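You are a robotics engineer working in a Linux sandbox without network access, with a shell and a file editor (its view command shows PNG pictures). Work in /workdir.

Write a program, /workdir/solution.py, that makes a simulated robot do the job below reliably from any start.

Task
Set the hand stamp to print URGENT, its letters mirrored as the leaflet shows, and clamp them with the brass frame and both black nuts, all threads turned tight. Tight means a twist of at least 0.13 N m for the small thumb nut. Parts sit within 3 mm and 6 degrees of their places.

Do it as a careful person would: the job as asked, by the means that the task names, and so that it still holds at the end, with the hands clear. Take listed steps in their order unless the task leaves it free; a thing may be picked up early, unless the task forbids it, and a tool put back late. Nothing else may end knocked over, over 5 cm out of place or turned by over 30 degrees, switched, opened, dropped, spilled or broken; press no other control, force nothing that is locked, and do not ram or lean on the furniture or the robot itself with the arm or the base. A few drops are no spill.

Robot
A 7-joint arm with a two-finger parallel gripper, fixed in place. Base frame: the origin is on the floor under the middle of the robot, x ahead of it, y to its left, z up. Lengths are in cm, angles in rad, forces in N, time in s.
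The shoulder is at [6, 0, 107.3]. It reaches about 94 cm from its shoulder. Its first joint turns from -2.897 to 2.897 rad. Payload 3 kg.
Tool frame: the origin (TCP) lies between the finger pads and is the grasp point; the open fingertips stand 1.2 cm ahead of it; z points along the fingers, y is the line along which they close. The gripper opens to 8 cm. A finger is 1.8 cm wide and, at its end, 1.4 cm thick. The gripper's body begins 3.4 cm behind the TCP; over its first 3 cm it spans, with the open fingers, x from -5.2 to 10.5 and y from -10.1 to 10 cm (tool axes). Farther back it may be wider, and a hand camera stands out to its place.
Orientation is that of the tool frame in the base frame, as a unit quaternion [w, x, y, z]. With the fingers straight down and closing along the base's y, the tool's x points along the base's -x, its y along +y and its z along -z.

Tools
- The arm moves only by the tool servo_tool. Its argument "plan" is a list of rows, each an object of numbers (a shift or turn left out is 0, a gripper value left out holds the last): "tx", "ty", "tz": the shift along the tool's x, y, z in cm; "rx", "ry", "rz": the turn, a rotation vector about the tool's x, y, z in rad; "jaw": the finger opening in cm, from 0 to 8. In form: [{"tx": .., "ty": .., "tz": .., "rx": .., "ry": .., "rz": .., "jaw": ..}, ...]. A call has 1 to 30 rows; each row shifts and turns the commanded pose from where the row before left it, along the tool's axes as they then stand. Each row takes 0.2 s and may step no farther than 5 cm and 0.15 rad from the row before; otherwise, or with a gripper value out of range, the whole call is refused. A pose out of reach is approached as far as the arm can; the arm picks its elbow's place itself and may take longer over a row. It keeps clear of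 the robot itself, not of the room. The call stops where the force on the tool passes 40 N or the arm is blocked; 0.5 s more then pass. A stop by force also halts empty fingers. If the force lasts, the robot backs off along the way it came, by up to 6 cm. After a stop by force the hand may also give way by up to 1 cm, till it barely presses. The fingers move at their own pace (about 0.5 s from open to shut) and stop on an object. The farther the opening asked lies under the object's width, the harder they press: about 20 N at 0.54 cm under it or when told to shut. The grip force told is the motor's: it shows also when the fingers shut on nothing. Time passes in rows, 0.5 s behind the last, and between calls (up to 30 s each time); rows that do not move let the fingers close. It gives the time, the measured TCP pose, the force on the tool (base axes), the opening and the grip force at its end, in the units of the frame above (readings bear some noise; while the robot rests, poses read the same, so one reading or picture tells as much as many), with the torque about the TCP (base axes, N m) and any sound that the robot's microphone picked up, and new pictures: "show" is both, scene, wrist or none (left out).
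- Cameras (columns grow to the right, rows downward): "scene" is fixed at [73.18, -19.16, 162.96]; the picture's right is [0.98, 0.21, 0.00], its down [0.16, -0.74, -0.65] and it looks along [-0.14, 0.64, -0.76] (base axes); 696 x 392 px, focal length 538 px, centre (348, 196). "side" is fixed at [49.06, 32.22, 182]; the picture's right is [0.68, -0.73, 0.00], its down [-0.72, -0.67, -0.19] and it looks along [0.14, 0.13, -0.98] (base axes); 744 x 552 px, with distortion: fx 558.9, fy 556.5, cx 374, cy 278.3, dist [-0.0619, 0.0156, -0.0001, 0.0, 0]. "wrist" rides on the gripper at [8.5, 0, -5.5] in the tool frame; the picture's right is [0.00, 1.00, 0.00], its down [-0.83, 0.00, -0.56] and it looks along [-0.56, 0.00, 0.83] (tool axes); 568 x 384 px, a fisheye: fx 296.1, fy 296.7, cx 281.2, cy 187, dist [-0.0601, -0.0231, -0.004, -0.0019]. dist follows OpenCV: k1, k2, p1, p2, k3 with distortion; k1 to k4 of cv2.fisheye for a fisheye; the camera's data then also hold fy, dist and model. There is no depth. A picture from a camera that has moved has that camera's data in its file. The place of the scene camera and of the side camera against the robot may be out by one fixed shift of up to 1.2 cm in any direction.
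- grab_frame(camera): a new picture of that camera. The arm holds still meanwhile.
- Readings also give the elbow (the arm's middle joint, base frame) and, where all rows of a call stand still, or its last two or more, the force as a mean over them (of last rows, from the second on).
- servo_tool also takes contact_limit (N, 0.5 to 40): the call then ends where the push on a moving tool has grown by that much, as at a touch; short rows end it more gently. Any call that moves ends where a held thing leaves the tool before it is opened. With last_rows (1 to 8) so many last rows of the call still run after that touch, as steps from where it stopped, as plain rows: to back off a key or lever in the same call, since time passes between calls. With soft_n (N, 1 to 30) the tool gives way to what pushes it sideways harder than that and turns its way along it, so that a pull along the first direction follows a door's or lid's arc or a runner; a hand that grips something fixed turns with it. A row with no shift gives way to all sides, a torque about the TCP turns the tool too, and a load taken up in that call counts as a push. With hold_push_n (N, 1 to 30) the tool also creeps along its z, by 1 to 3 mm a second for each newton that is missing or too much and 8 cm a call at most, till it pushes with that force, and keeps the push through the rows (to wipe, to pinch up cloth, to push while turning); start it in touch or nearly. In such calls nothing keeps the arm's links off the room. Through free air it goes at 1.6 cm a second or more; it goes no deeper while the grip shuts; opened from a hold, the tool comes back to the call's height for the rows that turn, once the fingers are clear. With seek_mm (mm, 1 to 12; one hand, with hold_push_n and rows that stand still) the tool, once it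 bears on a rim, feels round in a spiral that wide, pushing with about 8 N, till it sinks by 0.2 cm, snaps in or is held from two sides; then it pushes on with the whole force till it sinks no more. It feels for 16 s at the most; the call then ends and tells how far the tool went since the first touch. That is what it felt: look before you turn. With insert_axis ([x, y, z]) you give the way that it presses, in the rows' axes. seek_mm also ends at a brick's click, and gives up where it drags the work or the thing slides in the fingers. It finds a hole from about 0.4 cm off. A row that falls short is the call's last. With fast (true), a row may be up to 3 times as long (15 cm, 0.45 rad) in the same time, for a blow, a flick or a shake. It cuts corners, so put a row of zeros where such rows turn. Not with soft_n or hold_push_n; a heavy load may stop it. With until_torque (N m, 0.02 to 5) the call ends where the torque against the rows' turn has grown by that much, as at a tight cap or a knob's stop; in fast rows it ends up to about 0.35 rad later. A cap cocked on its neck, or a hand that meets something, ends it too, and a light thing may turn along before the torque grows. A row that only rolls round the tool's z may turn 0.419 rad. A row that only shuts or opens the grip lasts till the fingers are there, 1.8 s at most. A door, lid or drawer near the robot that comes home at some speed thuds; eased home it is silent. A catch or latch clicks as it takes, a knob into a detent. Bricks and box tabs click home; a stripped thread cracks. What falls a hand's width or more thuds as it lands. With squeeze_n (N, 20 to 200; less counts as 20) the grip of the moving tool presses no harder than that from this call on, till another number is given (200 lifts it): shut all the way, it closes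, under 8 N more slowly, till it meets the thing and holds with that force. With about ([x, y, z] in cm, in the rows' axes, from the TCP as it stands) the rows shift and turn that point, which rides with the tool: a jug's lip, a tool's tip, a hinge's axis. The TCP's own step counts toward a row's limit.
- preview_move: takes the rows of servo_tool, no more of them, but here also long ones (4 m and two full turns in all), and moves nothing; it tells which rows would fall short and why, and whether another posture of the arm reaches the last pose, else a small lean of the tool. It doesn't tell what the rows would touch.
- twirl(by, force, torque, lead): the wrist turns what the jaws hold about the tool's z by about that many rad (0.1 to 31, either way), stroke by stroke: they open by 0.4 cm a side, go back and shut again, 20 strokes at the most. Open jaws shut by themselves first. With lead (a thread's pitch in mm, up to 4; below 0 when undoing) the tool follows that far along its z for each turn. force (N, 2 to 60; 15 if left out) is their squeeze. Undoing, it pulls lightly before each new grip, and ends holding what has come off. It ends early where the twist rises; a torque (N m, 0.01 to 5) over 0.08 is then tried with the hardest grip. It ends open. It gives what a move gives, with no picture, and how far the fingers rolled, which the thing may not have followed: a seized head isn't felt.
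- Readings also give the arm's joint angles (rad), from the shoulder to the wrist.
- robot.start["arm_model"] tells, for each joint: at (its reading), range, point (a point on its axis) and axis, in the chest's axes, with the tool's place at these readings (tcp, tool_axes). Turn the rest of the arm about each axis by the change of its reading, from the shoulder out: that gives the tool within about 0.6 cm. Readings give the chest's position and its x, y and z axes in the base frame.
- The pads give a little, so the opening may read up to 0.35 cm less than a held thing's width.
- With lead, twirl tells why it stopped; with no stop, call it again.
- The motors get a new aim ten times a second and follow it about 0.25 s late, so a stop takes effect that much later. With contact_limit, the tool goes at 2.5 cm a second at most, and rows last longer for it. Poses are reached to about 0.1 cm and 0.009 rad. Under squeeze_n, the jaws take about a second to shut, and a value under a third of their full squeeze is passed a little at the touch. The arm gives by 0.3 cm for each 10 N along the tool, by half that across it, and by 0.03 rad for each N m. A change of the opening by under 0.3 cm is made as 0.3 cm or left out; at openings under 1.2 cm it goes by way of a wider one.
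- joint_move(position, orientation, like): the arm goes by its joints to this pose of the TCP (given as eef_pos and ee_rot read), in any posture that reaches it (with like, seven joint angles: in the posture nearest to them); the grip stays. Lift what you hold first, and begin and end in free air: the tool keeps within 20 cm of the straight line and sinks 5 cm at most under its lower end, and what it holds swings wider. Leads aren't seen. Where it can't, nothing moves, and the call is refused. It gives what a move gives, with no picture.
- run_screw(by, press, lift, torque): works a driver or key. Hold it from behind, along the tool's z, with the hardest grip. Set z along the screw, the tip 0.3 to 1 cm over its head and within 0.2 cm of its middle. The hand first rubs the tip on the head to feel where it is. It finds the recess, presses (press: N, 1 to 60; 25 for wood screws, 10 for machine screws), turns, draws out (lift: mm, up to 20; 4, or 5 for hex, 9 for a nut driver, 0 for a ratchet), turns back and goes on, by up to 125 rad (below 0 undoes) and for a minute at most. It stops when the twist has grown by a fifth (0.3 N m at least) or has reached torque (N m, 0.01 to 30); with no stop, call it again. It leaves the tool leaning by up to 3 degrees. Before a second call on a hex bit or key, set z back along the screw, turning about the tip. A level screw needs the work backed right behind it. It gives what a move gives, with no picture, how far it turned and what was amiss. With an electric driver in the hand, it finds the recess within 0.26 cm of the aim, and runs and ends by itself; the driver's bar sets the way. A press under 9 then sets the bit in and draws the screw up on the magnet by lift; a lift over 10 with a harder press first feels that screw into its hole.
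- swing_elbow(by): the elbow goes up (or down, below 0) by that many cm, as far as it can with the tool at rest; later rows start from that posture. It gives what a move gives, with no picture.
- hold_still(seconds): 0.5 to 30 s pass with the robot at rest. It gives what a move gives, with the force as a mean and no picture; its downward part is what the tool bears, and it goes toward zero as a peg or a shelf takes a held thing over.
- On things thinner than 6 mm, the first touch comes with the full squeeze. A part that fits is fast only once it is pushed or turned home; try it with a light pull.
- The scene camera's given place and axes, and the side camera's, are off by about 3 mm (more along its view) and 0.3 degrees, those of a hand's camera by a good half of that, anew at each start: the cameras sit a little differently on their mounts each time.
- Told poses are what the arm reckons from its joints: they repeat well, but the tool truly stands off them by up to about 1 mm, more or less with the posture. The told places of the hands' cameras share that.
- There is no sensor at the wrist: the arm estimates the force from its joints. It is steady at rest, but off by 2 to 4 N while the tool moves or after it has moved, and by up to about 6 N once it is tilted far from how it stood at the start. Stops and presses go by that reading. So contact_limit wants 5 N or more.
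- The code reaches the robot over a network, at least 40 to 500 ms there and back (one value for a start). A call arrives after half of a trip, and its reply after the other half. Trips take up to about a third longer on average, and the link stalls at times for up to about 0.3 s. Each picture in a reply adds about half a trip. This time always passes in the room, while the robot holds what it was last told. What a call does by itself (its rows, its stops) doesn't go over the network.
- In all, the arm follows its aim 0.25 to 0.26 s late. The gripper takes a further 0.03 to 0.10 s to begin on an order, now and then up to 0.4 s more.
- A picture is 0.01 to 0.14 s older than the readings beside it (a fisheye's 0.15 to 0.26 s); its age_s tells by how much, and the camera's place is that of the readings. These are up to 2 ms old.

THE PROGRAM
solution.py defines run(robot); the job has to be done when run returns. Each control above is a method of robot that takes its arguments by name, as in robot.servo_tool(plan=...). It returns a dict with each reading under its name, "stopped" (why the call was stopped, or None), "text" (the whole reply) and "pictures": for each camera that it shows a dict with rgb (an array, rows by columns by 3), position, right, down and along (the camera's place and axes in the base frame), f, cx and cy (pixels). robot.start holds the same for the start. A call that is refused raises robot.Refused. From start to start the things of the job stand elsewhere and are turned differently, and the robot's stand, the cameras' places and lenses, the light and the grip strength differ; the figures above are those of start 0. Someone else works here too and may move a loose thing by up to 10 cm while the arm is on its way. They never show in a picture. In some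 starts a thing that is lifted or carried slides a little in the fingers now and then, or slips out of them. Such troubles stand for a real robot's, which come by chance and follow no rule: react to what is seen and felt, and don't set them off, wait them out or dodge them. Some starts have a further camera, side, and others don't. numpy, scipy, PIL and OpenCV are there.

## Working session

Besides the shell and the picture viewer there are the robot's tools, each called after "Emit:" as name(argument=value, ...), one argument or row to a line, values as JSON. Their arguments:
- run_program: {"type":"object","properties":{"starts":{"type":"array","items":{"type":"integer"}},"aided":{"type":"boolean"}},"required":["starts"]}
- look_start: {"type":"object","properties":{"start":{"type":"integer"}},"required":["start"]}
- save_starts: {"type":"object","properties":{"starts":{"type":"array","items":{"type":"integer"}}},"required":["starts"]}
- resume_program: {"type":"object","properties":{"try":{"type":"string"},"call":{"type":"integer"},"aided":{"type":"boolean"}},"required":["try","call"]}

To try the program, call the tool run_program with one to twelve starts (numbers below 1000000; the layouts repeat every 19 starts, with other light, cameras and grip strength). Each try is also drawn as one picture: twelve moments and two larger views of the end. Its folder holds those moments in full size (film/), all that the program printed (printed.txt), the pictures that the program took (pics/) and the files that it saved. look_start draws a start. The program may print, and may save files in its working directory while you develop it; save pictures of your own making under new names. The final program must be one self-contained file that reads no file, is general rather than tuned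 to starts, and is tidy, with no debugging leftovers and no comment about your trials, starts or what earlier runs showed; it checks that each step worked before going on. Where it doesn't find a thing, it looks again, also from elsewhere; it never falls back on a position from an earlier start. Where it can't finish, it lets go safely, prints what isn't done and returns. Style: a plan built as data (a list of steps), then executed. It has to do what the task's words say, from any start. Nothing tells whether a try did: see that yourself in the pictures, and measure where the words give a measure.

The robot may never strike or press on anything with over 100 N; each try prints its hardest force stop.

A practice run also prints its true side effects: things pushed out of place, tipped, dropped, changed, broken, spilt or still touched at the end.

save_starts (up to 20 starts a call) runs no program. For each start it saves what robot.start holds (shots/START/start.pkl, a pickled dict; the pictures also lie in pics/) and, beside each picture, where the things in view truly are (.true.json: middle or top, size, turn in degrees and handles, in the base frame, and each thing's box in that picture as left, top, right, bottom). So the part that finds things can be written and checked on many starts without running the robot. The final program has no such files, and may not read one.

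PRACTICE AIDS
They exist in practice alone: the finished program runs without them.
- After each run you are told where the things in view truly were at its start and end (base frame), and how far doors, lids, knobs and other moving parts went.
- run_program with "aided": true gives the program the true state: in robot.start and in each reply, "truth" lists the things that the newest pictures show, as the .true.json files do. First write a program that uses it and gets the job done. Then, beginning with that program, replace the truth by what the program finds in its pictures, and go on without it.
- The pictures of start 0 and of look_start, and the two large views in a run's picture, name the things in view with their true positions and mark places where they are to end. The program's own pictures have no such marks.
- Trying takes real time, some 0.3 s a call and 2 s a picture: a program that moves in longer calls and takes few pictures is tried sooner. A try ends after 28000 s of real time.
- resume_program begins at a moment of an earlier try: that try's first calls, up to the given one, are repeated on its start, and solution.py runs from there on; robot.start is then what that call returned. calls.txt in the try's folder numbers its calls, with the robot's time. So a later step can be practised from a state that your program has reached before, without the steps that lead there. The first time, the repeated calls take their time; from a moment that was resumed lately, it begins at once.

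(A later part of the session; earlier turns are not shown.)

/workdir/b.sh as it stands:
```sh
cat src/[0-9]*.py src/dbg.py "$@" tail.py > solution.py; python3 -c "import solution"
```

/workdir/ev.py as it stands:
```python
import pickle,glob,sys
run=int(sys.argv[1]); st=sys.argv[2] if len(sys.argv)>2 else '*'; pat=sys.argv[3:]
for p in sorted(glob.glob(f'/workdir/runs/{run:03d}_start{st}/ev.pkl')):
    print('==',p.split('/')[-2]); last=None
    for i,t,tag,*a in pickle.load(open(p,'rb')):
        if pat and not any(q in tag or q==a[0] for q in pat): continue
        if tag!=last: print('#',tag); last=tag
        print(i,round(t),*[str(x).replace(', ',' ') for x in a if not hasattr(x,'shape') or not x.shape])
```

```bash
cd /workdir && cat src/70_job.py
```

```text
# ---------------------------------------------------------------- the job

NUT_OPEN, NUT_SHUT, HARDEST = 2.6, 1.75, 0     # finger openings
NUDGES = [(0, 0)] + [put(at(yaw=2.4 * k), (0, 0.065 * np.sqrt(k + 3), 0))[:2] for k in range(22)]     # a spiral
FREE_TURNS, THREAD_TURNS = 4.2, 6.3
# Ways to stroke a nut round; the leaning hand reaches farther. Each gives the lean, the fingertips' height over
# the frame, how far the fingers must stay from closing along the row (there one would catch on the end letter),
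# the least useful stroke and the turn in one row (angles in degrees).
STROKES = ((0, 0.25, 50, 55, 22), (45, 0.35, 33, 25, 8.5), (55, 0.38, 29, 14, 8.5))
CLIMB = 0.045   # by how much a nut's corner spreads the pads
TIGHT = 0.13


class Job(Worker):
    """The steps of setting the stamp."""

    def calibrate(self):
        """Finds how the hand camera sits."""
        self.mount = find_mount(self.robot.start['pictures']['wrist'])
        for yaw in (0.0, 0.4, -0.8, 1.2):
            if self.mount is not None:
                return
            self.move(self.arm.aim @ at(yaw=yaw), jaw=8)
            self.mount = find_mount(self.arm.picture())
        if self.mount is None:
            self.mount = MOUNT

    def find_stamp(self):
        """Looks for the holder from high above, beginning where the scene camera points."""
        camera = self.robot.start['pictures']['scene']
        place, along = np.array(camera['position']), np.array(camera['along'])
        ahead = bearing(place + along * (TABLE - place[2]) / along[2])
        for turn, reach in ((0, 62), (-20, 62), (20, 62), (40, 55), (-40, 55), (0, 70), (0, 48)):
            self.move(at(*SHOULDER[:2], TABLE + 30, ahead + turn * DEG) @ at(reach) @ DOWN)
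            overview = self.look()
            if (holder := find_holder(overview)) is None:
                continue
            self.bench = Bench(holder)
            self.bench.chart(overview)
            view = self.look_at(put(holder, (0, -2, 0)), 20, leans=(0, 20), yaws=(90, 0, 180, 270))
            if view and self.refit_holder(view, (1, 1, 0, 0, 0, 0.1), (10, 5, 3, 2)):
                self.bench.chart(view)
                self.bench.scan(view)
                return
        raise Trouble('the holder is not to be seen')

    def find_parts(self):
        for place in NEAR_PLACES:
            self.survey(self.bench.on_table(*place)[:3, 3])

    def refit_holder(self, view, spread=(0.2, 0.2, 0, 0, 0, 0.01), reaches=(6, 3, 2, 2)):
        """Follows the holder, which has some play in its stand; tells whether it was seen."""
        carried = self.part.kind.boxes(self.arm.pose @ self.held) if self.part else []
        view = view.behind(self.bench.boxes(self.bench.parts) + carried)
        T, share = fit([HOLDER_FACE], self.bench.holder, [view], spread, reaches)
        if share > 0.5:
            for part in self.bench.fitted():
                part.pose = T @ self.bench.local(part.pose)
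            self.bench.holder = T
        return share > 0.5

    def follow_holder(self, view):
        if not self.refit_holder(view) and not self.refit_holder(view, (1, 1, 0, 0, 0, 0.1), (10, 5, 3, 2)):
            raise Trouble('the holder is not at its place')

    def on_holder(self, P):
        return self.bench.holder @ P

    def find_placed(self, kind, home, view, heights):
        """A list with the pose, in the holder's frame, of a part that was let go at its home; empty if unseen."""
        view = view.behind(self.bench.boxes(self.bench.parts) if kind is not NUT else [])
        spread = (0.3, 0.15, 0.3, 0.03, 0.03, 0.03) if kind is not NUT else (0.1, 0.1, 0.3, 0, 0, 0)
        fits = [fit(kind.outlines, self.on_holder(raised(home, z)), [view], spread, (10, 5, 3, 2)) for z in heights]
        T, share = max(fits, key=lambda f: f[1])
        return [self.bench.local(T)] if share > kind.least_share else []

    def confirm(self, part, home, heights):
        """Checks that a part that was let go sits at its home; it is first looked for at these heights over it."""
        def seated(P):
            miss = inv(home) @ P
            off = miss[2, 3] if caught else abs(miss[2, 3])
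            return off < 0.29 and abs(miss[1, 3]) < 0.3 and tilt_of(miss) < 7 * DEG

        # The hand feels better than the camera sees whether the thread has caught a nut at the stud's tip.
        caught = part.kind is NUT and self.bench.local(part.pose)[2, 3] > home[2, 3] - 0.27
        point = self.on_holder(home)[:3, 3]
        found = self.find_placed(part.kind, home, self.look(), heights)
        if not any(map(seated, found)) and (view := self.look_at(point, 15, leans=(0, -15, 20))):
            found += self.find_placed(part.kind, home, view, heights)
        if not found:
            self.bench.leads[part.kind] = point
            raise Trouble(f'the {part.kind.name} is not at its place')
        P = found[-1]
        part.fitted = seated(P)
        part.upside_down = part.kind is NUT and not caught and not part.fitted and P[2, 3] < home[2, 3]
        part.pose = self.on_holder(level(P, FRAME_THICKNESS) if part.upside_down else P)
        self.bench.parts.append(part)
        if part.upside_down:
            raise Trouble('the nut slides down its stud, so it is upside down')
        if not part.fitted:
            raise Trouble(f'the {part.kind.name} has not dropped into place')

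    def hover(self, P, home):
        """Carries the held part to a pose by the holder, from which it can go on to its home; returns a view."""
        onward = [self.on_holder(raised(home, z)) @ inv(self.held) for z in (2.6, 1)]
        self.travel(self.on_holder(P) @ inv(self.held), then=onward)
        view = self.look()
        self.check_held(view)
        return view

    def sink(self, start, depth, enough, low_end=(0, 0, 0), step=0.12):
        """Lowers the held part from a pose on the holder; where it meets an edge, it is tried a little aside."""
        for x, y in NUDGES:
            self.place(self.on_holder(at(x, y) @ start), step=0.5)
            self.lower(depth, step)
            if put(self.bench.local(self.arm.pose @ self.held), low_end)[2] < put(start, low_end)[2] - enough:
                return
            self.move(raised(self.arm.aim, depth), step=0.5)
            self.check_held(self.look())
        raise Trouble(f'the {self.part.kind.name} does not go into its place')

    def set_letter(self, letter):
        """Closes up the row with the next block and sets that block in behind it."""
        home = home_of(letter)
        final = at(-0.05 if letter == WORD[-1] else -0.25) @ home
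        above = at(z=CHANNEL_DEPTH + 0.3)
        self.fetch(KINDS[letter], self.on_holder(home))
        self.follow_holder(self.hover(home @ at(-0.6, 0, HOVER), home))
        if letter != WORD[0]:
            self.move(self.on_holder(home @ above @ at(-0.6)) @ inv(self.held), contact_limit=10)
            self.arm.move(self.on_holder(home @ above @ at(0.06)) @ inv(self.held), step=0.12)
        depth = 1.05 if self.grip.across else 0.08
        self.sink(final @ above, depth, depth - 0.32)
        self.confirm(self.release(), final, (0, 0.8))

    def set_frame(self):
        """Lays the frame over the letters and studs."""
        self.fetch(FRAME, self.bench.holder)
        self.follow_holder(self.hover(at(0, -5, 2.6), np.eye(4)))
        self.move(self.on_holder(at(0, 0, 2.6)) @ inv(self.held), step=1.5)
        self.check_held(self.look())
        if self.grip.across:
            self.sink(at(z=1.9), 1.45, 0.95)
        else:
            # A finger reaches into the window, so that end stays up while the other goes over its stud.
            end = -np.sign(self.grip.tool[0, 3]) * CHANNEL_END
            tilted = at(end, 0, 1.75) @ pose(turn=(0, np.sign(end) * 5.5 * DEG, 0)) @ at(-end)
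            self.sink(tilted, 0.85, 0.53, (end, 0, 0))
        self.confirm(self.release(3.2), np.eye(4), (0, 1.2))

    def follow_frame(self, view):
        """Follows the holder by the frame that covers it."""
        carried = NUT.boxes(self.arm.pose @ self.held) if self.part else []
        view = view.behind(self.bench.boxes(part for part in self.bench.parts if part.kind is not FRAME) + carried)
        T, share = fit(FRAME.outlines, self.bench.holder, [view], (0.15, 0.15, 0, 0, 0, 0.008), (6, 3, 2, 2))
        if share > FRAME.least_share:
            self.bench.holder = T

    def set_nut(self, side):
        """Sets a nut on the tip of a stud, unless one that left the hand over it has landed there."""
        home = at(side * STUD_X, 0, NUT_LEVELS[1])
        lead = self.bench.leads.get(NUT)
        if lead is not None and np.linalg.norm(lead - self.on_holder(home)[:3, 3]) < 3:
            with contextlib.suppress(Trouble):
                return self.confirm(Part(NUT, self.on_holder(home)), home, (0,))
        self.fetch(NUT, self.on_holder(home))
        self.follow_frame(self.hover(raised(home, 1.9), home))
        self.sink(raised(home, 0.55), 1.15, 0.36, step=0.08)
        self.confirm(self.release(2), home, (0, -0.45))

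    def stroke_for(self, side):
        """The tool poses, a row apart, of the longest clockwise stroke round a stud that there is room for."""
        yaws = np.arange(300, -61, -1)
        straddled = [part for part in self.bench.fitted() if part.kind in (FRAME, NUT)]
        for lean, tips, barred, least, row in STROKES:
            def tool(yaw):
                return self.on_holder(pinch((side * STUD_X, 0, FRAME_THICKNESS + tips + 0.75), 0.75, yaw, lean))

            def free(yaw):
                T = tool(yaw)
                wound_up = abs(twist_of(T) - yaw_of(self.bench.holder) - yaw * DEG) > 1
                return (abs(yaw % 180 - 90) >= barred and not wound_up and within_reach(raised(T, 2))
                        and self.bench.allows(T, NUT_OPEN, straddled, 0.02))

            longest = max((list(run) for ok, run in itertools.groupby(yaws, free) if ok), key=len, default=[0])
            span = longest[0] - longest[-1]
            if span >= least:
                return [tool(yaw) for yaw in np.linspace(longest[0], longest[-1], int(np.ceil(span / row)) + 1)]
        raise Trouble('the hand has no room to turn the nut')

    def turn(self, steps):
        if not self.arm.follow(steps):
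            raise Trouble(self.arm.reply['stopped'] or 'a stroke was out of reach')

    def straddle(self, side):
        """Brings the open fingers down round a nut; returns their stroke, at whose end they then stand."""
        stroke = self.stroke_for(side)
        # The open fingers pass the end letter only where they close across the holder.
        entry = int(np.argmax([abs(self.bench.local(T)[1, 1]) for T in stroke]))
        self.travel(raised(stroke[entry], 2), jaw=NUT_OPEN + 0.3)
        before = self.bench.holder
        self.follow_frame(self.look())
        stroke = [self.bench.holder @ inv(before) @ T for T in stroke]
        self.move(stroke[entry], contact_limit=10)
        self.turn([NUT_OPEN, *stroke[entry:]])
        return self.centred(stroke)

    def centred(self, stroke):
        """Shuts the fingers on the nut for a moment and shifts their stroke to where that draws the hand."""
        self.arm.jaws(NUT_SHUT)
        drawn = np.clip((inv(stroke[-1]) @ self.arm.pose)[1, 3], -0.3, 0.3) * stroke[-1][:3, 1]
        self.arm.jaws(NUT_OPEN)
        return [at(*drawn) @ T for T in stroke]

    def wind(self, nut, stroke, turns, shut=NUT_SHUT):
        """Repeats a stroke for so many turns; the open fingers begin and end at its end."""
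        cycle = [*stroke[::-1], stroke[0], shut, *stroke[1:], stroke[-1], NUT_OPEN]
        each = (twist_of(stroke[0]) - twist_of(stroke[-1])) / (2 * np.pi)
        for _ in range(int(np.ceil(turns / abs(each)))):
            self.turn(cycle)
            self.arm.take_up_drift()
            nut.turns += each

    def twist_borne(self, stroke, shut):
        """The twist that the nut bears along a stroke, or None if it follows the fingers.

        A nut that stands still spreads the pads as they climb over one of its corners. The twist
        is what the reading drops by when the fingers open there, with the arm at rest."""
        steps = [T for A, B in zip(stroke, stroke[1:]) for T in between(A, B, turn=0.11)][-12:]
        self.turn([*steps[::-1], steps[0], shut])
        gaps, borne = [], None
        while borne is None and len(steps) > 1:
            steps.pop(0)
            self.turn(steps[:1])
            gaps.append(self.arm.gap)
            if np.ptp(gaps) > CLIMB / 2 and (gaps[-1] > gaps[-2] or len(steps) == 1):
                twist = self.arm.reply['ft_torque'][2]
                self.arm.jaws(NUT_OPEN)
                twist -= self.arm.reply['ft_torque'][2]
                if np.ptp(gaps) > CLIMB or abs(twist) > TIGHT / 2:
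                    borne = twist
                else:
                    self.arm.jaws(shut)
        self.turn([NUT_OPEN, *steps])
        return borne

    def nut_on(self, side):
        nuts = [part for part in self.bench.fitted() if part.kind is NUT]
        return next((nut for nut in nuts if side * self.bench.local(nut.pose)[0, 3] > 0), None)

    def run_down(self, side):
        """Spins the nut most of the way down its stud."""
        if not self.nut_on(side):
            self.set_nut(side)
        nut = self.nut_on(side)
        if nut.turns < FREE_TURNS:
            self.wind(nut, self.straddle(side), FREE_TURNS - nut.turns)
            self.move(raised(self.arm.aim, 2), step=0.9)

    def stands_high(self, side):
        """Lifts the fingers off a nut and looks whether it is still up on its stud."""
        self.move(raised(self.arm.aim, 2), step=0.9)
        found = self.find_placed(NUT, at(side * STUD_X, 0, FRAME_THICKNESS), self.look(), (0, 0.4))
        return any(P[2, 3] > FRAME_THICKNESS + 0.3 for P in found)

    def seat(self, side, stroke):
        """Turns the nut till it stands still; if it then turns back freely, it has only jammed and is backed off."""
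        nut = self.nut_on(side)
        self.wind(nut, stroke, THREAD_TURNS - nut.turns)
        while self.twist_borne(stroke, HARDEST) is None:
            if nut.turns > 2 * THREAD_TURNS:
                nut.fitted, nut.turns = not self.stands_high(side), 0.0
                raise Trouble('the nut turns on without getting tight')
            self.wind(nut, stroke, 0.1)
        self.wind(nut, stroke, 0.3, HARDEST)
        nut.turns = THREAD_TURNS
        self.turn(stroke[::-1])
        # Even the softest grip may undo a nut that clamps, so this test is not repeated for ever.
        nut.seated = nut.backed_off == 2 or self.twist_borne(stroke[::-1], NUT_SHUT) is not None
        if not nut.seated:
            nut.backed_off += 1
            self.wind(nut, stroke[::-1], 1.6)
        self.turn(stroke)
        if not nut.seated:
            raise Trouble('the nut turns back too freely')

    def tighten_nut(self, side):
        """Turns the nut home and then, in the hardest grip, tight."""
        self.run_down(side)
        nut = self.nut_on(side)
        stroke = self.straddle(side)
        if not nut.seated:
            self.seat(side, stroke)
        for _ in range(8):
            self.wind(nut, stroke, 0.1, HARDEST)
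            if (twist := self.twist_borne(stroke, HARDEST)) is not None:
                nut.twists += (twist,)
            if len(nut.twists) >= 3 and nut.twist > TIGHT:
                break
        print(f'The nut stands still in the hardest grip and bears {nut.twist:.2f} N m.')
        if self.stands_high(side):
            nut.seated, nut.twists = False, ()
            raise Trouble('the nut stands too high')
        nut.pose = self.on_holder(at(side * STUD_X, 0, FRAME_THICKNESS))

    def check_tight(self):
        """Gives more strokes to a nut that has not borne the twist asked for."""
        for side in (-1, 1):
            if not self.nut_on(side) or self.nut_on(side).twist < TIGHT:
                self.tighten_nut(side)
            if self.nut_on(side).twist < TIGHT:
                raise Trouble('a nut has borne too little twist')

    def inspect(self):
        """Checks from above that every part is still at its place."""
        def seen(kind, home):
            T, share = fit(kind.outlines, self.on_holder(home), [view], kind.spread)
            return share > kind.least_share and apart(level(self.bench.local(T), 0), level(home, 0)) < 0.5

        unseen = [(KINDS[letter], home_of(letter)) for letter in WORD] + [(FRAME, np.eye(4))]
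        unseen += [(NUT, at(side * STUD_X, 0, FRAME_THICKNESS)) for side in (-1, 1)]
        for x in (0, STUD_X, -STUD_X):
            if unseen and (view := self.look_at(self.on_holder(at(x))[:3, 3], 17)):
                unseen = [entry for entry in unseen if not seen(*entry)]
        if unseen:
            raise Trouble(f'the {unseen[0][0].name} is not seen at its place')

    def withdraw(self):
        """Leaves the hand open and well above the bench."""
        if self.part:
            self.arm.move(raised(self.arm.aim, TABLE - self.arm.aim[2, 3]), step=0.3, contact_limit=8)
            self.release()
        self.arm.move(raised(self.arm.aim, max(0, TABLE + 20 - self.arm.aim[2, 3])))
```

```bash
cd /workdir && cat src/60_hand.py src/90_run.py
```

```text
# ---------------------------------------------------------------- looking, taking and carrying

HOVER = 3.2
# Places to look at, in the holder's frame: first in front of it, then farther out.
NEAR_PLACES = ((-15, -6), (-14, -21), (14, -21), (15, -6))
FAR_PLACES = ((0, -13), (0, -25), (-28, -22), (-26, -8), (-20, 4), (0, 6), (20, 4), (26, -14))


class Worker:
    """Finds parts on the bench, takes them and carries them."""

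    def __init__(self, robot):
        self.robot = robot
        self.arm = Arm(robot)
        self.mount = None
        self.bench = None
        self.part = None        # what the hand holds,
        self.grip = None        # in which grip,
        self.held = None        # its pose in the tool frame,
        self.looked = None      # and the pose that its picture gave when it was taken
        self.spoilt = []        # tool poses at which taking a part went wrong

    def look(self):
        picture, T = self.arm.picture(), self.arm.pose
        return View(picture, T @ self.mount, [box.moved(T) for box in fingers(self.arm.gap) + HAND[:1]])

    def way_to(self, goal, jaw=None, then=()):
        """A clear way to a tool pose that the arm can follow, or None."""
        cargo = self.part.kind.boxes(self.held) if self.part else []
        ways = self.bench.ways(self.arm.aim, goal, max(self.arm.gap, jaw or 0), cargo)
        return next((way for way in itertools.islice(ways, 7) if self.arm.reaches(*way, *then)), None)

    def move(self, *poses, **options):
        """Moves through poses; anything that stops the arm is trouble."""
        if not self.arm.move(*poses, **options):
            raise Trouble(self.arm.reply['stopped'] or 'a pose was out of reach')

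    def travel(self, goal, jaw=None, then=()):
        way = self.way_to(goal, jaw, then)
        if way is None:
            raise Trouble('there is no clear way')
        self.move(*way, jaw=jaw, step=2.5 if self.part else 4)

    def look_at(self, point, distance=21, leans=(20, 0, 35), yaws=(90, 0, 180, 270, 45, 135, 225)):
        """A view of a point from the handiest pose that can be reached, or None."""
        poses = []
        for lean, yaw in itertools.product(leans, yaws):
            T = at(yaw=yaw_of(self.bench.holder) + yaw * DEG) @ pose(turn=(0, lean * DEG, 0)) @ DOWN
            T[:3, 3] = point - put(T @ MOUNT, distance * np.array([0, -0.25, 0.97]))
            poses.append((leans.index(lean) + 0.4 * abs(twist_of(T) - twist_of(self.arm.aim)), T))
        for _, T in sorted(poses, key=lambda entry: entry[0]):
            roomy = self.bench.allows(T, 8, margin=1) and self.bench.clearance(T, 8, self.bench.clutter) > 0.5
            if stretch(T) > 33 and roomy and (way := self.way_to(T, 8)):
                self.move(*way, jaw=8)
                return self.look()
        return None

    def survey(self, point, distance=21):
        """Looks at a point and notes what lies on the table about it; returns the view, or None."""
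        if view := self.look_at(point, distance):
            self.bench.chart(view)
            self.bench.scan(view)
        return view

    def search(self, kind, point):
        """Looks about a point for a part, be it upright, fallen over or astray on the holder."""
        bench, view = self.bench, self.survey(point, 26 if kind is FRAME else 21)
        if view and not bench.loose(kind):
            bench.scan_holder(view, kind)
        for spot in bench.strangers(view, kind)[:3] if view and kind is not FRAME else ():
            if not bench.loose(kind) and (close := self.look_at(spot, 15)):
                bench.scan(close, with_frame=False)
                if not bench.loose(kind):
                    bench.scan_fallen(close, kind, spot)

    def locate(self, kind):
        """A loose part of a kind, looked for all over the bench if none is known."""
        bench = self.bench
        places = [bench.on_table(*place)[:3, 3] for place in FAR_PLACES + NEAR_PLACES] + [bench.holder[:3, 3]]
        while not bench.loose(kind):
            if not places:
                raise Trouble(f'the {kind.name} is not to be seen')
            if (lead := bench.leads.get(kind)) is not None:
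                self.search(kind, lead)
                places.sort(key=lambda point: np.linalg.norm((point - lead)[:2]))
                del bench.leads[kind]
            if not bench.loose(kind):
                self.search(kind, places.pop(0))
        return min(bench.loose(kind), key=lambda part: apart(part.pose, self.arm.pose))

    def lose(self, part):
        """Notes that a part is no longer known to lie anywhere; returns the point below the hand as a lead."""
        x, y, _ = self.bench.local(self.arm.pose)[:3, 3]
        lead = np.r_[self.arm.pose[:2, 3], TABLE + HOLDER_HEIGHT * (abs(x) < 11 and abs(y) < 3.5)]
        self.bench.leads[part.kind.upright or part.kind] = lead
        self.bench.forget(part)
        self.part = None
        return lead

    def tool_for(self, P, grip):
        """The tool pose for a grip on a part at P, with the fingertips kept off the table."""
        T = grip.turned(P) @ grip.tool
        tips = put(T, [(x, y, TIP) for x, y in rectangle(0.9, grip.width / 2 + 1.4)])
        return raised(T, max(0, TABLE + 0.1 - tips[:, 2].min()))

    def holds_for(self, kind, P, grips, skip=()):
        """The grips that the hand has room for on a part at P, each with the pose to take the part in."""
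        for grip in sorted(grips, key=lambda grip: grip.cost):
            for turn in kind.turns:
                T = self.tool_for(P @ at(yaw=turn), grip)
                if within_reach(raised(T, HOVER)) and self.bench.allows(T, grip.opening, skip):
                    yield grip, P @ at(yaw=turn), T

    def best_holds(self, part, grips, home=None):
        def cost(hold):
            grip, _, T = hold
            turning = abs(twist_of(T) - twist_of(self.arm.aim if home is None else home @ grip.tool))
            failures = sum(apart(T, S) < 0.6 and np.linalg.norm(turn_of(inv(S) @ T)) < 0.15 for S in self.spoilt)
            return grip.cost + self.bench.overhang(T) + 0.15 * turning + 2 * failures

        return sorted(self.holds_for(part.kind, part.pose, grips, [part]), key=cost)

    def approach(self, grip, T):
        """Goes to hover over a grip, if the arm can get there and down to it."""
        way = self.way_to(raised(T, HOVER), grip.opening, then=[T])
        if way:
            self.spoilt.append(T)
            self.move(*way, jaw=grip.opening)
        return bool(way)

    def take(self, part, grip, P):
        """From the hover, looks again and grips the part; false if it no longer lies there."""
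        kind, view, seen = part.kind, self.look(), P
        if not kind.upright:
            self.bench.scan(view, with_frame=False)
            seen, share = fit(kind.outlines, P, [self.bench.past_stand(view)], kind.spread, (10, 6, 3, 2, 2))
            if share < kind.least_share or apart(seen, P) > 0.8:
                if apart(part.pose, P) < 0.8:
                    self.lose(part)
                return False
        part.pose = seen
        T = self.tool_for(seen, grip)
        if not self.bench.allows(T, grip.opening, [part], margin=0.1):
            return False
        self.lose(part)
        self.move(T, contact_limit=12)
        self.arm.jaws(0)
        if not -0.5 < self.arm.gap - grip.width < (1.5 if any(grip.skew) or kind.upright else 0.3):
            raise Trouble(f'the grip on the {kind.name} closed to {self.arm.gap} cm')
        self.part, self.grip = part, grip
        self.held = inv(self.arm.pose) @ grip.turned(seen)
        self.held[1, 3] = inv(grip.tool)[1, 3]
        self.looked = self.fit_held(self.look(), self.held) if not any(grip.skew) else None
        self.move(raised(self.arm.aim, 2), step=0.7)
        self.spoilt.pop()
        return True

    def fit_held(self, view, guess):
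        """The held part's pose in the tool frame as a picture shows it, or None."""
        kind = self.part.kind
        along = (0.05, 0.03, 0.3, 0.005, 0.04, 0.005)
        spread = along if abs(guess[1, 1]) > 0.7 else np.array(along)[[1, 0, 2, 4, 3, 5]]
        T, share = fit(kind.outlines, self.arm.pose @ guess, [view], spread, (14, 8, 4, 2, 2))
        return inv(self.arm.pose) @ T if share > 0.8 * kind.least_share else None

    def check_held(self, view):
        """Takes up how the part has slid in the fingers since it was taken."""
        if self.arm.gap < self.grip.width - 0.6:
            raise Trouble(f'the {self.part.kind.name} left the hand')
        now = self.fit_held(view, self.held if self.looked is None else self.looked)
        if now is not None and self.part.kind is FRAME:
            self.held = self.looked = now
        elif now is not None and self.looked is not None:
            self.held, self.looked = now @ inv(self.looked) @ self.held, now

    def place(self, P, **options):
        """Brings the held part closely to a pose."""
        return self.arm.settle(P @ inv(self.held), **options)

    def lower(self, by, step=0.12):
        """Lowers the hand gently, until it touches at the latest."""
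        return self.arm.move(raised(self.arm.aim, -by), step=step, contact_limit=8)

    def release(self, lift=2.6):
        """Opens the fingers a little and lifts the hand off; returns the part."""
        part, self.part = self.part, None
        part.pose = self.arm.pose @ self.held
        self.arm.jaws(self.arm.gap + 0.9)
        self.move(raised(self.arm.aim, lift), step=0.9)
        return part

    def free_poses(self, kind, near, skip=()):
        """Poses at which a part can be set on the table, the nearest to a point first."""
        places = [self.bench.on_table(x, y) for x in range(-18, 19, 3) for y in range(-25, -10, 2)]
        middle = self.bench.on_table(0, -16)
        for place in sorted(places, key=lambda T: np.linalg.norm(T[:3, 3] - near) + 0.5 * apart(T, middle)):
            for yaw in np.arange(0, 360, 30) * DEG:
                if self.bench.is_free(kind, place @ at(yaw=yaw), skip):
                    yield place @ at(yaw=yaw)

    def set_down(self, P):
        """Sets the held part on the table at a pose; returns the part."""
        self.travel(raised(P, HOVER) @ inv(self.held))
        self.check_held(self.look())
        self.move(raised(P, 0.7) @ inv(self.held))
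        self.lower(0.65)
        part = self.release()
        part.pose, self.bench.heading = P, yaw_of(P)
        self.bench.parts.append(part)
        return part

    def put_away(self, tipped=0.0):
        """Sets the held part down at the nearest free place, tipped back by an angle; returns the part."""
        kind, turn = self.part.kind, pose(turn=(0, -tipped, 0))
        turn = raised(turn, -put(turn, kind.skin)[:, 2].min())
        tools = (P @ turn @ inv(self.held) for P in self.free_poses(kind, self.arm.pose[:3, 3]))
        tools = (T for T in tools
                 if self.is_easy(T) and self.bench.allows(T, self.grip.opening) and not self.bench.overhang(T))
        for T in sorted(itertools.islice(tools, 12), key=lambda T: abs(twist_of(T) - twist_of(self.arm.aim))):
            if self.way_to(raised(T, HOVER), then=[T]):
                return self.set_down(T @ self.held)
        raise Trouble(f'there is no free place for the {kind.name}')

    def stand_up(self):
        """Tips the fallen part in the hand so far that it drops onto its foot when it is let go."""
        self.lose(self.put_away(TIPPING))

    def shift(self, part, grips):
        """Moves a part to a free place where one of the grips can take it."""
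        kind, bench, skip = part.kind, self.bench, [part]
        good = (Q for Q in self.free_poses(kind, part.pose[:3, 3], skip)
                if any(not bench.overhang(T) and self.is_easy(T) for *_, T in self.holds_for(kind, Q, grips, skip)))
        holds = self.best_holds(part, kind.rough_grips)
        for count in (16, 100):
            places = list(itertools.islice(good, count))
            for grip, P, T in holds:
                tools = [Q @ grip.tool for Q in places]
                tools = [S for S in tools if self.is_easy(S) and bench.allows(S, grip.opening, skip)]
                if tools and self.approach(grip, T):
                    if self.take(part, grip, P):
                        self.set_down(min(tools, key=lambda S: abs(twist_of(S) - twist_of(T))) @ inv(grip.tool))
                    return
        self.drag(part)

    def drags_for(self, part):
        """Pairs of tool poses between which the shut fingertips can draw a part to where it can be gripped."""
        kind, P, bench, skip = part.kind, part.pose, self.bench, [part]
        others, top = bench.obstacles(skip), put(P, (0, 0, kind.skin[:, 2].max()))
        least = min(0.3, kind.distance(P, others) - 0.1)
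        yaws = yaw_of(bench.holder) / DEG + np.arange(0, 360, 15)
        for margin, length, heading in itertools.product((2.5, 1.2), (3, 5, 7), yaws[::2]):
            direction = at(yaw=heading * DEG)[:3, 0]
            lane = [at(*direction * far) for far in np.linspace(0, length, 8)]
            if (bench.is_free(kind, lane[-1] @ P, skip, margin)
                    and all(kind.distance(S @ P, others) > least for S in lane)
                    and any(self.holds_for(kind, lane[-1] @ P, kind.rough_grips, skip))):
                for ahead, lean, yaw in itertools.product((0, 0.5), (0, 20, 35, 50), yaws):
                    T = pinch(top + ahead * direction, 0.01, yaw, lean)
                    if all(bench.allows(S @ T, 0, skip, 0.15) for S in lane):
                        yield T, lane[-1] @ T

    def drag(self, part):
        """Draws a part that is hemmed in over the table, with the shut fingertips on its top."""
        if part.kind is not FRAME and part.pose[2, 3] < TABLE + 0.5:
            self.arm.jaws(0)
            for T, end in itertools.islice(self.drags_for(part), 12):
                if way := self.way_to(raised(T, HOVER), then=[T, end]):
                    self.move(*way, raised(T, 0.9))
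                    self.lose(part)
                    self.lower(1.4)
                    pressed = raised(self.arm.aim, -0.12)
                    self.move(pressed, end @ inv(T) @ pressed, step=0.4)
                    self.move(raised(self.arm.aim, HOVER), step=0.9)
                    return
        raise Trouble(f'the hand has no room at the {part.kind.name}')

    def is_easy(self, T):
        """Whether a tool pose is well inside the arm's reach, turned either way."""
        turned = (at(*T[:3, 3], yaw) @ at(*-T[:3, 3]) @ T for yaw in (-0.3, 0.3))
        return 36 < stretch(T) < 68 and all(map(within_reach, turned))

    def fetch(self, kind, home):
        """Takes a part in a grip with which it can be fitted at its home."""
        grips = [grip for grip in kind.grips
                 if all(self.bench.allows(raised(home, z) @ grip.tool, grip.opening, self.bench.fitted(), 0.1)
                        for z in (0.3 if grip.across else 1.0, HOVER))]
        if not grips:
            raise Trouble(f'the place of the {kind.name} is out of reach')
        for _ in range(8):
            part = self.locate(kind)
            wanted = part.tipping_grips or grips
            holds = self.best_holds(part, wanted, home if wanted is grips else None)
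            hold = next((hold for hold in holds[:8] if self.approach(hold[0], hold[2])), None)
            if hold is None:
                self.shift(part, wanted)
            elif self.take(part, *hold[:2]):
                if wanted is not grips:
                    self.stand_up()
                elif kind.name in LETTERS and part.pose[2, 3] > TABLE + HOLDER_HEIGHT / 2:
                    self.lose(self.put_away())      # it may have leaned there; the table sets it straight
                else:
                    return
        raise Trouble(f'the {kind.name} could not be taken')

    def unwind(self):
        """Brings back the first posture, high over the table, if the wrist has swung over and cramps the reach."""
        joints, start = self.arm.reply['joint angles'], self.robot.start
        if not self.bench or abs(joints[4]) < 1.6 or joints[5] > 0.2:
            return
        point = raised(self.bench.on_table(0, -22), 22)[:3, 3]
        outward = np.cross([0, 0, -1], at(yaw=bearing(point))[:3, 0])
        goals = (pose(point, outward * lean * DEG) @ pose(turn=turn_of(self.arm.aim)) for lean in (0, 15, 30))
        if way := next(filter(None, map(self.way_to, goals)), None):
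            self.arm.move(*way)
        if self.arm.pose[2, 3] > TABLE + 18:
            self.arm.note(self.robot.joint_move(position=point.tolist(), orientation=start['ee_rot'],
                                                like=start['joint angles']))
            self.arm.aim = self.arm.pose

    def let_go(self):
        """After trouble: empties the hand without dropping anything and lifts it clear."""
        if self.part:
            self.arm.jaws(0)
        elif self.arm.reply['grasp_force'] > 5:
            self.arm.jaws(self.arm.gap + 0.6)
        lead = self.lose(self.part) if self.part and self.arm.gap < 1 else None
        self.arm.move(raised(self.arm.aim, np.clip(TABLE + 18 - self.arm.aim[2, 3], 0, HOVER)), step=0.8)
        self.unwind()
        if self.part:
            self.put_away()
        elif lead is not None:
            self.survey(lead)


# ---------------------------------------------------------------- the plan

PLAN = [
    ('calibrate the hand camera', Job.calibrate),
    ('find the stamp', Job.find_stamp),
    ('find the parts', Job.find_parts),
    *[(f'set the letter {letter}', Job.set_letter, letter) for letter in WORD],
    ('lay on the brass frame', Job.set_frame),
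    ('set on the left nut', Job.set_nut, -1),
    ('run the left nut down', Job.run_down, -1),
    ('tighten the left nut', Job.tighten_nut, -1),
    ('set on the right nut', Job.set_nut, 1),
    ('run the right nut down', Job.run_down, 1),
    ('tighten the right nut', Job.tighten_nut, 1),
    ('make sure that both nuts are tight', Job.check_tight),
    ('inspect the stamp', Job.inspect),
]
ATTEMPTS = 6


def attempt(job, name, action, *arguments):
    """Runs an action once; tells whether it went well."""
    try:
        action(job, *arguments)
        return True
    except (Trouble, job.robot.Refused) as trouble:
        print(f'{name}: {trouble}')
        return False


def carry_out(job, name, action, *arguments):
    for _ in range(ATTEMPTS):
        if attempt(job, name, action, *arguments):
            return True
        if not any(attempt(job, 'let go', Job.let_go) for _ in range(3)):
            break
    return False


def run(robot):
    job = Job(robot)
    left = list(PLAN)
    while left and carry_out(job, *left[0]):
        left.pop(0)
    attempt(job, 'withdraw', Job.withdraw)
    if left:
        print('Not done: ' + ', '.join(step[0] for step in left))
    else:
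        print('The stamp is set to URGENT and clamped.')
```

```bash
cd /workdir && cat tail.py chk.py && sh b.sh res.py && echo built
```

```text
_run = run
def run(robot):
    try: _run(robot)
    finally: dump()
from dev import *
run=int(sys.argv[1])
for s,L in logs(run).items():
    E=pickle.load(open(f'runs/{run:03d}_start{s}/ev.pkl','rb'))
    print(f'== {s} (L{s%19}) t={L[-1][1]["time_s"]:.0f} grip={max(r["grasp_force"] for _,r in L)}')
    for i,t,tag,*a in E:
        if a[0] in('TROUBLE','drag') or a[0]=='stop' and 'left the' not in a[1]: print('   ',i,tag,*[str(x)[:70] for x in a[:2]])
    # jumps of things that the hand was not near
    last={}
    for i,(t,r) in enumerate(L):
        for th in r.get('truth',[]):
            if 'centre' not in th or 'nut' in th['name'] or not any(k in th['name'] for k in('letter','frame','holder','leaflet')): continue
            c=np.array(th['centre']); n=th['name']
            if n in last and np.linalg.norm(c-last[n][1])>0.6:
                d=min(np.linalg.norm(np.array(q['eef_pos'])-last[n][1]) for _,q in L[last[n][0]:i+1])
                if d>2.2 and 'brass' not in n or d>9: print('    JUMP',n,last[n][0],i,last[n][1],c,round(d,1))
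            last[n]=(i,c)
    for side in('right','left'):
        R=[r for t,r in L if t in (f'tighten the {side} nut',f'run the {side} nut down')]
        if not R: continue
        T=tool(R[len(R)//2])
        ys=[(th['yaw'],th['centre'][2]) for q in R if q.get('pictures') for th in q.get('truth',[]) if 'nut' in th['name'] and 'centre' in th and np.linalg.norm(np.array(th['centre'][:2])-T[:2,3])<3]
        if ys: print('   ',side,'lean',round(180-tilt_of(T)/DEG),'past',(ys[0][0]-ys[-1][0])%360,'z',ys[-1][1],end=';')
    print('\n    ',[(e[3][0],e[4]) for e in E if e[3] in('twist','UNDO')])
    print('    refit shares',min([e[5] for e in E if e[3]=='refit_holder'],default=None),min([e[5] for e in E if e[3]=='follow_frame'],default=None))
built
```

Emit:
resume_program(
  try="065_start219",
  call=207,
  aided=true,
)

```text
start 219: the program ran to its end; ended at 1465 s after 400 calls; force stops 0; side effects: none; picture: runs/066_start219/film.png
truly, at the start (base frame, cm): letter u block middle [64.3, 51.6, 75.2], turned 1.0 degrees; letter r block middle [66.3, 30.4, 75.2], turned 49.0 degrees; letter g block middle [71.3, 41.7, 75.2], turned -172.0 degrees; letter e block middle [59.0, 39.8, 75.2], turned -99.0 degrees; letter n block middle [62.5, 35.6, 75.2], turned 172.0 degrees; letter t block middle [55.6, 34.5, 75.2], turned 115.0 degrees; brass frame middle [78.6, 25.0, 75.6], turned -72.0 degrees; small thumb nut middle [68.1, 36.6, 74.5], turned 134.0 degrees; small thumb nut middle [69.7, 17.6, 74.5], turned 29.0 degrees; letter f block middle [55.0, 41.9, 75.2], turned -39.0 degrees
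truly, at the end (base frame, cm): letter u block middle [83.0, 43.7, 82.6], turned -45.0 degrees; letter r block middle [81.7, 44.9, 82.6], turned -45.0 degrees; letter g block middle [80.4, 46.2, 82.6], turned -45.0 degrees; letter e block middle [79.2, 47.4, 82.6], turned -45.0 degrees; letter n block middle [78.0, 48.7, 82.6], turned -45.0 degrees; letter t block middle [76.7, 49.9, 82.6], turned -45.0 degrees; brass frame middle [80.0, 46.8, 82.4], turned -45.0 degrees; small thumb nut middle [74.3, 52.4, 83.1], turned 95.0 degrees; small thumb nut middle [85.6, 41.1, 83.1], turned -9.0 degrees; stamp holder middle [79.9, 46.7, 79.5], turned -45.0 degrees; letter c block middle [64.4, 43.1, 75.2], turned -49.0 degrees; stamp leaflet middle [92.3, 63.7, 87.3], turned -56.0 degrees; letter f block middle [55.0, 41.9, 75.2], turned -39.0 degrees; frame rest middle [78.6, 25.0, 74.7], turned -72.0 degrees; red tape gun middle [47.7, 66.7, 76.9], turned 55.0 degrees; sender label middle [102.9, 24.0, 80.5], turned 45.0 degrees
truly, parts that move: white carton right bottom flap turns from 90 (shut) to 0 (open) degrees: -0 at the start, -0 to -0 on the way, -0 at the end
set on the left nut: stopped in row 4: the held thing left the tool; the commanded pose is now the measured one
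The nut stands still in the hardest grip and bears 0.28 N m.
The nut stands still in the hardest grip and bears 0.28 N m.
The stamp is set to URGENT and clamped.
t 1464.4 calls 390 cpu 6
```

```bash
cd /workdir && python3 ev.py 66 219 | grep -v twist | cut -c1-220 | head -50; python3 chk.py 66 | grep -v "stop stopped"
```

```text
== 066_start219
# set on the left nut
1 379 take nut grip x-0.0 yaw-105 lean25 skew0 [-1.32 -15.45 -8.2 0.0 0.0 0.05]
2 380 take [0.07 0.1 0.0 0.0 0.0 0.0] 0.78
5 385 fit_held [-0.02 -0.03 -0.13 1.13 -0.01 -0.0] 0.75
6 387 stop stopped in row 4: the held thing left the tool; the commanded pose is  [68.06 36.73 77.75] [0.3 0.0 -1.4] 0.01
6 387 TROUBLE stopped in row 4: the held thing left the tool; the commanded pose is now the me
11 397 take nut grip x-0.0 yaw-105 lean25 skew0 [-1.27 -15.16 -8.2 0.0 0.0 -14.95]
12 398 take [0.03 0.06 0.0 0.0 0.0 -0.0] 0.86
15 403 fit_held [-0.01 -0.04 -0.17 1.4 -0.03 -0.0] 0.81
18 410 fit_held [-0.01 -0.03 -0.08 1.07 -0.02 -0.0] 0.72
18 410 follow_frame [-0.18 0.11 0.0 0.0 0.0 0.09] 0.68
23 419 stop stopped in row 12: the force on the tool changed by as much as was ask [74.15 52.45 84.78] [-0.1 -0.4 -3.6] 0.29
23 419 release [-7.91 -0.03 0.76 -0.06 0.0 -0.07] [-0.1 -0.4 -3.6]
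26 422 find_placed [0.04 -0.08 -0.22 0.0 0.0 0.0] 0.89
26 422 find_placed [0.03 -0.12 0.15 0.0 0.0 0.0] 0.89
# run the left nut down
28 427 follow_frame [0.03 0.02 0.0 0.0 0.0 -0.34] 0.59
32 433 CENTRED 0.017 5 2.13
# tighten the left nut
92 672 follow_frame [-0.02 0.04 0.0 0.0 0.0 -0.19] 0.65
96 679 CENTRED 0.091 5 2.05
157 853 UNDO -0.14 [2.05 2.05 2.05 2.05 2.05 2.09] 18.9
196 922 find_placed [0.01 -0.16 -0.16 0.0 0.0 -0.0] 0.69
196 922 find_placed [0.02 -0.15 -0.42 0.0 0.0 -0.0] 0.69
# set on the right nut
197 925 take nut grip x-0.1 yaw-105 lean45 skew0 [13.75 -27.78 -8.2 0.0 0.0 0.5]
198 926 take [0.04 0.02 0.0 0.0 0.0 0.0] 0.97
201 932 fit_held [-0.0 -0.05 -0.01 -1.5 0.02 -0.0] 0.59
204 940 fit_held [-0.01 -0.01 -0.16 -0.78 -0.01 0.0] 0.81
204 940 follow_frame [0.04 -0.04 0.0 0.0 0.0 0.08] 0.89
209 949 release [7.99 -0.05 0.66 0.28 -0.05 0.1] [3.3 2.3 6.6]
212 953 find_placed [0.04 -0.09 -0.17 0.0 0.0 0.0] 0.81
212 953 find_placed [0.04 -0.11 0.11 0.0 0.0 0.0] 0.78
# run the right nut down
214 957 follow_frame [-0.01 0.01 0.0 0.0 0.0 -0.08] 0.65
218 964 CENTRED 0.02 4 2.05
# tighten the right nut
287 1215 follow_frame [0.03 0.04 0.0 0.0 0.0 0.05] 0.66
291 1221 CENTRED -0.0 4 2.09
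353 1401 UNDO -0.13 [2.05 2.05 2.05 2.09] 18.6
386 1460 find_placed [0.05 -0.01 -0.11 0.0 0.0 -0.0] 0.78
386 1460 find_placed [0.04 -0.01 -0.37 0.0 0.0 -0.0] 0.75
# inspect the stamp
388 1463 inspect [-0.09 -0.07 0.0 0.0 0.0 0.51] 1.0
388 1463 inspect [-0.08 -0.07 0.0 0.0 0.0 -0.13] 1.0
388 1463 inspect [-0.05 -0.09 0.0 0.0 0.0 -0.01] 1.0
388 1463 inspect [-0.05 -0.09 0.0 0.0 0.0 -0.49] 0.98
388 1463 inspect [-0.04 -0.1 0.0 0.0 0.0 0.72] 0.99
388 1463 inspect [-0.02 -0.1 0.0 0.0 0.0 -0.2] 1.0
== 219 (L10) t=1464 grip=43.6
    6 set on the left nut TROUBLE stopped in row 4: the held thing left the tool; the commanded pose is 
    right lean 55 past 38.0 z 83.1;    left lean 45 past 56.0 z 83.1;
     [('t', None), ('t', 0.35), ('U', -0.14), ('t', 0.42), ('t', 0.19), ('t', 0.22), ('t', None), ('t', 0.39), ('U', -0.13), ('t', 0.23), ('t', 0.38), ('t', 0.24)]
    refit shares None 0.59
```

```bash
cd /workdir && grep -n "NUT_LEVELS\|FRAME_THICKNESS *=" src/*.py | head; cat /tmp/n1.py; python3 -c "import sys; sys.argv=['x',66,219,203,212]; exec(open('/tmp/n1.py').read())"; python3 -c "import sys; sys.argv=['x',66,219,17,27]; exec(open('/tmp/n1.py').read())"
```

```text
src/35_parts.py:30:NUT_LEVELS = (FRAME_THICKNESS, STUD_HEIGHT - 0.35, 1.6)     # on the frame, a stud's tip or the letters
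src/50_bench.py:107:                        T = level(T, min(self.holder[2, 3] + np.array(NUT_LEVELS), key=lambda z: abs(z - T[2, 3])))
src/70_job.py:163:        home = at(side * STUD_X, 0, NUT_LEVELS[1])
from dev import *
import sys
run,s,a,b=map(int,sys.argv[1:5])
L=logs(run)[s]
for i in range(a,min(b,len(L))):
    t,r=L[i]; T=tool(r); v=split(T)
    tr=''
    if r.get('pictures'):
        tr=[(th['name'][:5],th['centre'],th['yaw'],th.get('tilt')) for th in r.get('truth',[]) if 'centre' in th and ('nut' in th['name'] and th['centre'][2]>80 or 'holder' in th['name'] or 'brass' in th['name'])]
    print(i,round(r['time_s']),np.round(v[:3],2),round(v[3]/DEG),r['finger_gap'],r['grasp_force'],r['ft_force'],r['ft_torque'],'STOP' if r.get('stopped') else '',tr, r['joint angles'] if len(sys.argv)>5 else '')
203 939 [ 85.280  41.110  86.620] 210 2.01 43.1 [0.2, -0.1, -1.0] [0.03, -0.13, 0.1]   
204 940 [ 85.280  41.100  86.610] 210 2.01 43.6 [0.3, 0.1, -1.0] [0.03, -0.12, 0.08]  [('brass', [79.9, 46.8, 82.4], -46.0, 0), ('small', [74.2, 52.4, 83.1], 95.0, 0), ('small', [85.5, 41.1, 85.5], 29.0, 0), ('stamp', [79.9, 46.7, 79.5], -45.0, 0)] 
205 941 [ 85.250  41.130  85.410] 210 2.01 43.4 [-0.3, -0.4, 0.5] [-0.06, 0.01, 0.22]   
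206 942 [ 85.250  41.090  85.410] 209 2.01 43.0 [0.3, 0.3, -0.1] [-0.18, 0.03, 0.16]   
207 944 [ 85.270  41.080  85.410] 210 2.01 43.0 [0.6, 0.4, -0.1] [-0.3, 0.03, 0.18]   
208 945 [ 85.260  41.080  85.420] 210 2.01 43.3 [0.5, 0.4, 0.1] [-0.3, 0.04, 0.18]   
209 949 [ 85.220  41.020  84.680] 210 2.01 43.3 [3.3, 2.3, 6.6] [-0.16, 0.21, 0.18]   
210 951 [ 85.230  41.030  84.680] 210 2.93 0.0 [0.9, 0.8, 0.7] [-0.12, 0.17, 0.17]   
211 952 [ 85.100  41.060  86.300] 210 2.93 0.0 [0.0, 1.1, -2.0] [-0.08, -0.22, -0.15]   
17 409 [ 74.230  52.310  86.650] 210 2.05 42.9 [0.0, 0.4, -1.3] [-0.04, 0.11, 0.27]   
18 410 [ 74.220  52.310  86.660] 210 2.05 42.7 [0.1, 0.5, -1.5] [-0.04, 0.11, 0.29]  [('brass', [79.9, 46.7, 82.4], -45.0, 0), ('small', [74.4, 52.2, 85.5], 151.0, 0), ('stamp', [80.0, 46.6, 79.5], -45.0, 0)] 
19 412 [ 74.180  52.500  85.430] 210 2.05 43.2 [1.3, 1.2, 0.7] [-0.09, 0.28, 0.2]   
20 413 [ 74.180  52.500  85.420] 210 2.05 42.9 [1.3, 1.1, 0.7] [-0.09, 0.27, 0.19]   
21 414 [ 74.060  52.460  85.410] 211 2.05 43.6 [1.4, 1.5, 0.2] [-0.13, 0.17, 0.27]   
22 416 [ 74.170  52.500  85.380] 210 2.05 43.3 [0.3, 0.9, -0.4] [-0.06, 0.15, 0.33]   
23 419 [ 74.150  52.450  84.780] 210 2.05 43.1 [-0.1, -0.4, -3.6] [-0.32, -0.09, 0.29] STOP  
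24 420 [ 74.140  52.560  85.000] 210 2.96 0.0 [0.3, 0.9, -1.5] [-0.24, -0.1, 0.16]   
25 422 [ 74.110  52.540  86.970] 210 2.96 0.1 [0.2, 0.1, -1.4] [-0.07, -0.07, 0.06]   
26 422 [ 74.110  52.540  86.970] 210 2.96 0.0 [0.2, 0.1, -1.4] [-0.08, -0.09, 0.06]  [('brass', [79.9, 46.8, 82.4], -45.0, 0), ('small', [74.3, 52.4, 83.6], 151.0, 0), ('stamp', [79.9, 46.7, 79.5], -45.0, 0)] 
```

```bash
cd /workdir && cat src/30_arm.py; diff src_bak7/70_job.py src/70_job.py
```

```text
# ---------------------------------------------------------------- the arm

SHOULDER = np.array([6.0, 0.0, 107.3])


def bearing(point):
    return np.arctan2(point[1] - SHOULDER[1], point[0] - SHOULDER[0])


def stretch(T):
    """How far from the shoulder the wrist has to be for a tool pose."""
    flange = put(T, (0, 0, -20.7)) - SHOULDER
    along = flange @ T[:3, 2]
    return np.hypot(along, np.sqrt(flange @ flange - along ** 2) - 8.8)


def split(T):
    """A tool pose as place, twist and lean; the twist is counted as the last joint can take it."""
    R = (T @ DOWN)[:3, :3]
    axis = np.cross([0, 0, 1], R[2])
    lean = -axis / (np.linalg.norm(axis) + 1e-12) * np.arccos(np.clip(R[2, 2], -1, 1))
    twist = yaw_of(T @ DOWN @ pose(turn=-lean))
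    middle = bearing(T[:3, 3]) + 45 * DEG
    return np.r_[T[:3, 3], middle + wrap(twist - middle), lean[:2]]


def join(v):
    return at(*v[:4]) @ pose(turn=(v[4], v[5], 0)) @ DOWN


def twist_of(T):
    return split(T)[3]


def within_reach(T):
    return stretch(T) < 70.6 and abs(twist_of(T) - bearing(T[:3, 3]) - 45 * DEG) < 157 * DEG


def between(A, B, step=4.0, turn=0.13):
    """Tool poses from A (left out) to B, a row apart."""
    a, b = split(A), split(B)
    n = max(np.linalg.norm((b - a)[:3]) / step, np.linalg.norm((b - a)[3:]) * 1.1 / turn)
    return [join(a + (b - a) * s) for s in np.linspace(0, 1, int(n) + 2)[1:]]


def rows_through(start, steps):
    """The rows for a list of tool poses and finger openings, and the pose at their end."""
    rows = []
    for step in steps:
        if np.isscalar(step):
            rows.append({'jaw': float(step)})
        else:
            D = inv(start) @ step
            values = np.r_[D[:3, 3], turn_of(D)].round(6).tolist()
            rows.append(dict(zip(('tx', 'ty', 'tz', 'rx', 'ry', 'rz'), values)))
            start = step
    return rows, start


class Arm:
    """Moves the tool to poses in the base frame and keeps the newest readings."""

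    def __init__(self, robot):
        self.robot = robot
        self.note(robot.start)
        self.aim = self.pose

    def note(self, reply):
        self.reply = reply
        self.pose = pose(reply['eef_pos'], Rotation.from_quat(np.roll(reply['ee_rot'], -1)).as_rotvec())
        self.gap = reply['finger_gap']
        return reply

    def follow(self, steps, jaw=None, **options):
        """Runs through tool poses and finger openings; tells whether it got to the end."""
        for first in range(0, len(steps), 30):
            rows, end = rows_through(self.aim, steps[first:first + 30])
            if jaw is not None:
                rows[0]['jaw'], jaw = float(jaw), None
            reply = self.note(self.robot.servo_tool(plan=rows, **options))
            if reply['stopped'] or 'out of reach' in reply['text']:
                self.aim = self.pose
                return False
            self.aim = end
        return True

    def move(self, *poses, step=4.0, **options):
        """Goes through the poses in straight lines, pausing at each."""
        path = []
        for A, B in zip((self.aim, *poses), poses):
            path += between(A, B, step) + [B]
        return self.follow(path, **options)

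    def settle(self, T, **options):
        """Goes to a pose and corrects the aim until the tool reads it closely."""
        arrived = self.move(T, **options)
        for _ in range(3):
            miss = inv(self.pose) @ T
            off = np.linalg.norm(miss[:3, 3])
            if not arrived or off > 0.35 or (off < 0.04 and np.linalg.norm(turn_of(miss)) < 0.005):
                break
            arrived = self.move(self.aim @ miss, **options)
        return arrived

    def take_up_drift(self):
        """Relative rows add up small errors: draws the reckoned aim toward the measured pose."""
        self.aim = join((split(self.aim) + split(self.pose)) / 2)

    def jaws(self, opening):
        self.follow([opening, self.aim, self.aim])

    def picture(self):
        self.follow([self.aim], show='wrist')
        self.take_up_drift()
        return self.reply['pictures']['wrist']

    def reaches(self, *poses):
        path = []
        for A, B in zip((self.aim, *poses), poses):
            path += between(A, B, 25, 0.9)
        return 'fall short' not in self.robot.preview_move(plan=rows_through(self.aim, path)[0])['text']
83c83,84
<             return abs(miss[2, 3]) < 0.29 and abs(miss[1, 3]) < 0.3 and tilt_of(miss) < 7 * DEG
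---
>             off = miss[2, 3] if caught else abs(miss[2, 3])
>             return off < 0.29 and abs(miss[1, 3]) < 0.3 and tilt_of(miss) < 7 * DEG
84a86,87
>         # The hand feels better than the camera sees whether the thread has caught a nut at the stud's tip.
>         caught = part.kind is NUT and self.bench.local(part.pose)[2, 3] > home[2, 3] - 0.27
94c97
<         part.upside_down = part.kind is NUT and not part.fitted and abs(P[2, 3] - FRAME_THICKNESS) < 0.25
---
>         part.upside_down = part.kind is NUT and not caught and not part.fitted and P[2, 3] < home[2, 3]
159c162
<         """Sets a nut on the tip of a stud."""
---
>         """Sets a nut on the tip of a stud, unless one that left the hand over it has landed there."""
160a164,167
>         lead = self.bench.leads.get(NUT)
>         if lead is not None and np.linalg.norm(lead - self.on_holder(home)[:3, 3]) < 3:
>             with contextlib.suppress(Trouble):
>                 return self.confirm(Part(NUT, self.on_holder(home)), home, (0,))
163c170
<         self.sink(raised(home, 0.55), 0.68, 0.36, step=0.08)
---
>         self.sink(raised(home, 0.55), 1.15, 0.36, step=0.08)
```

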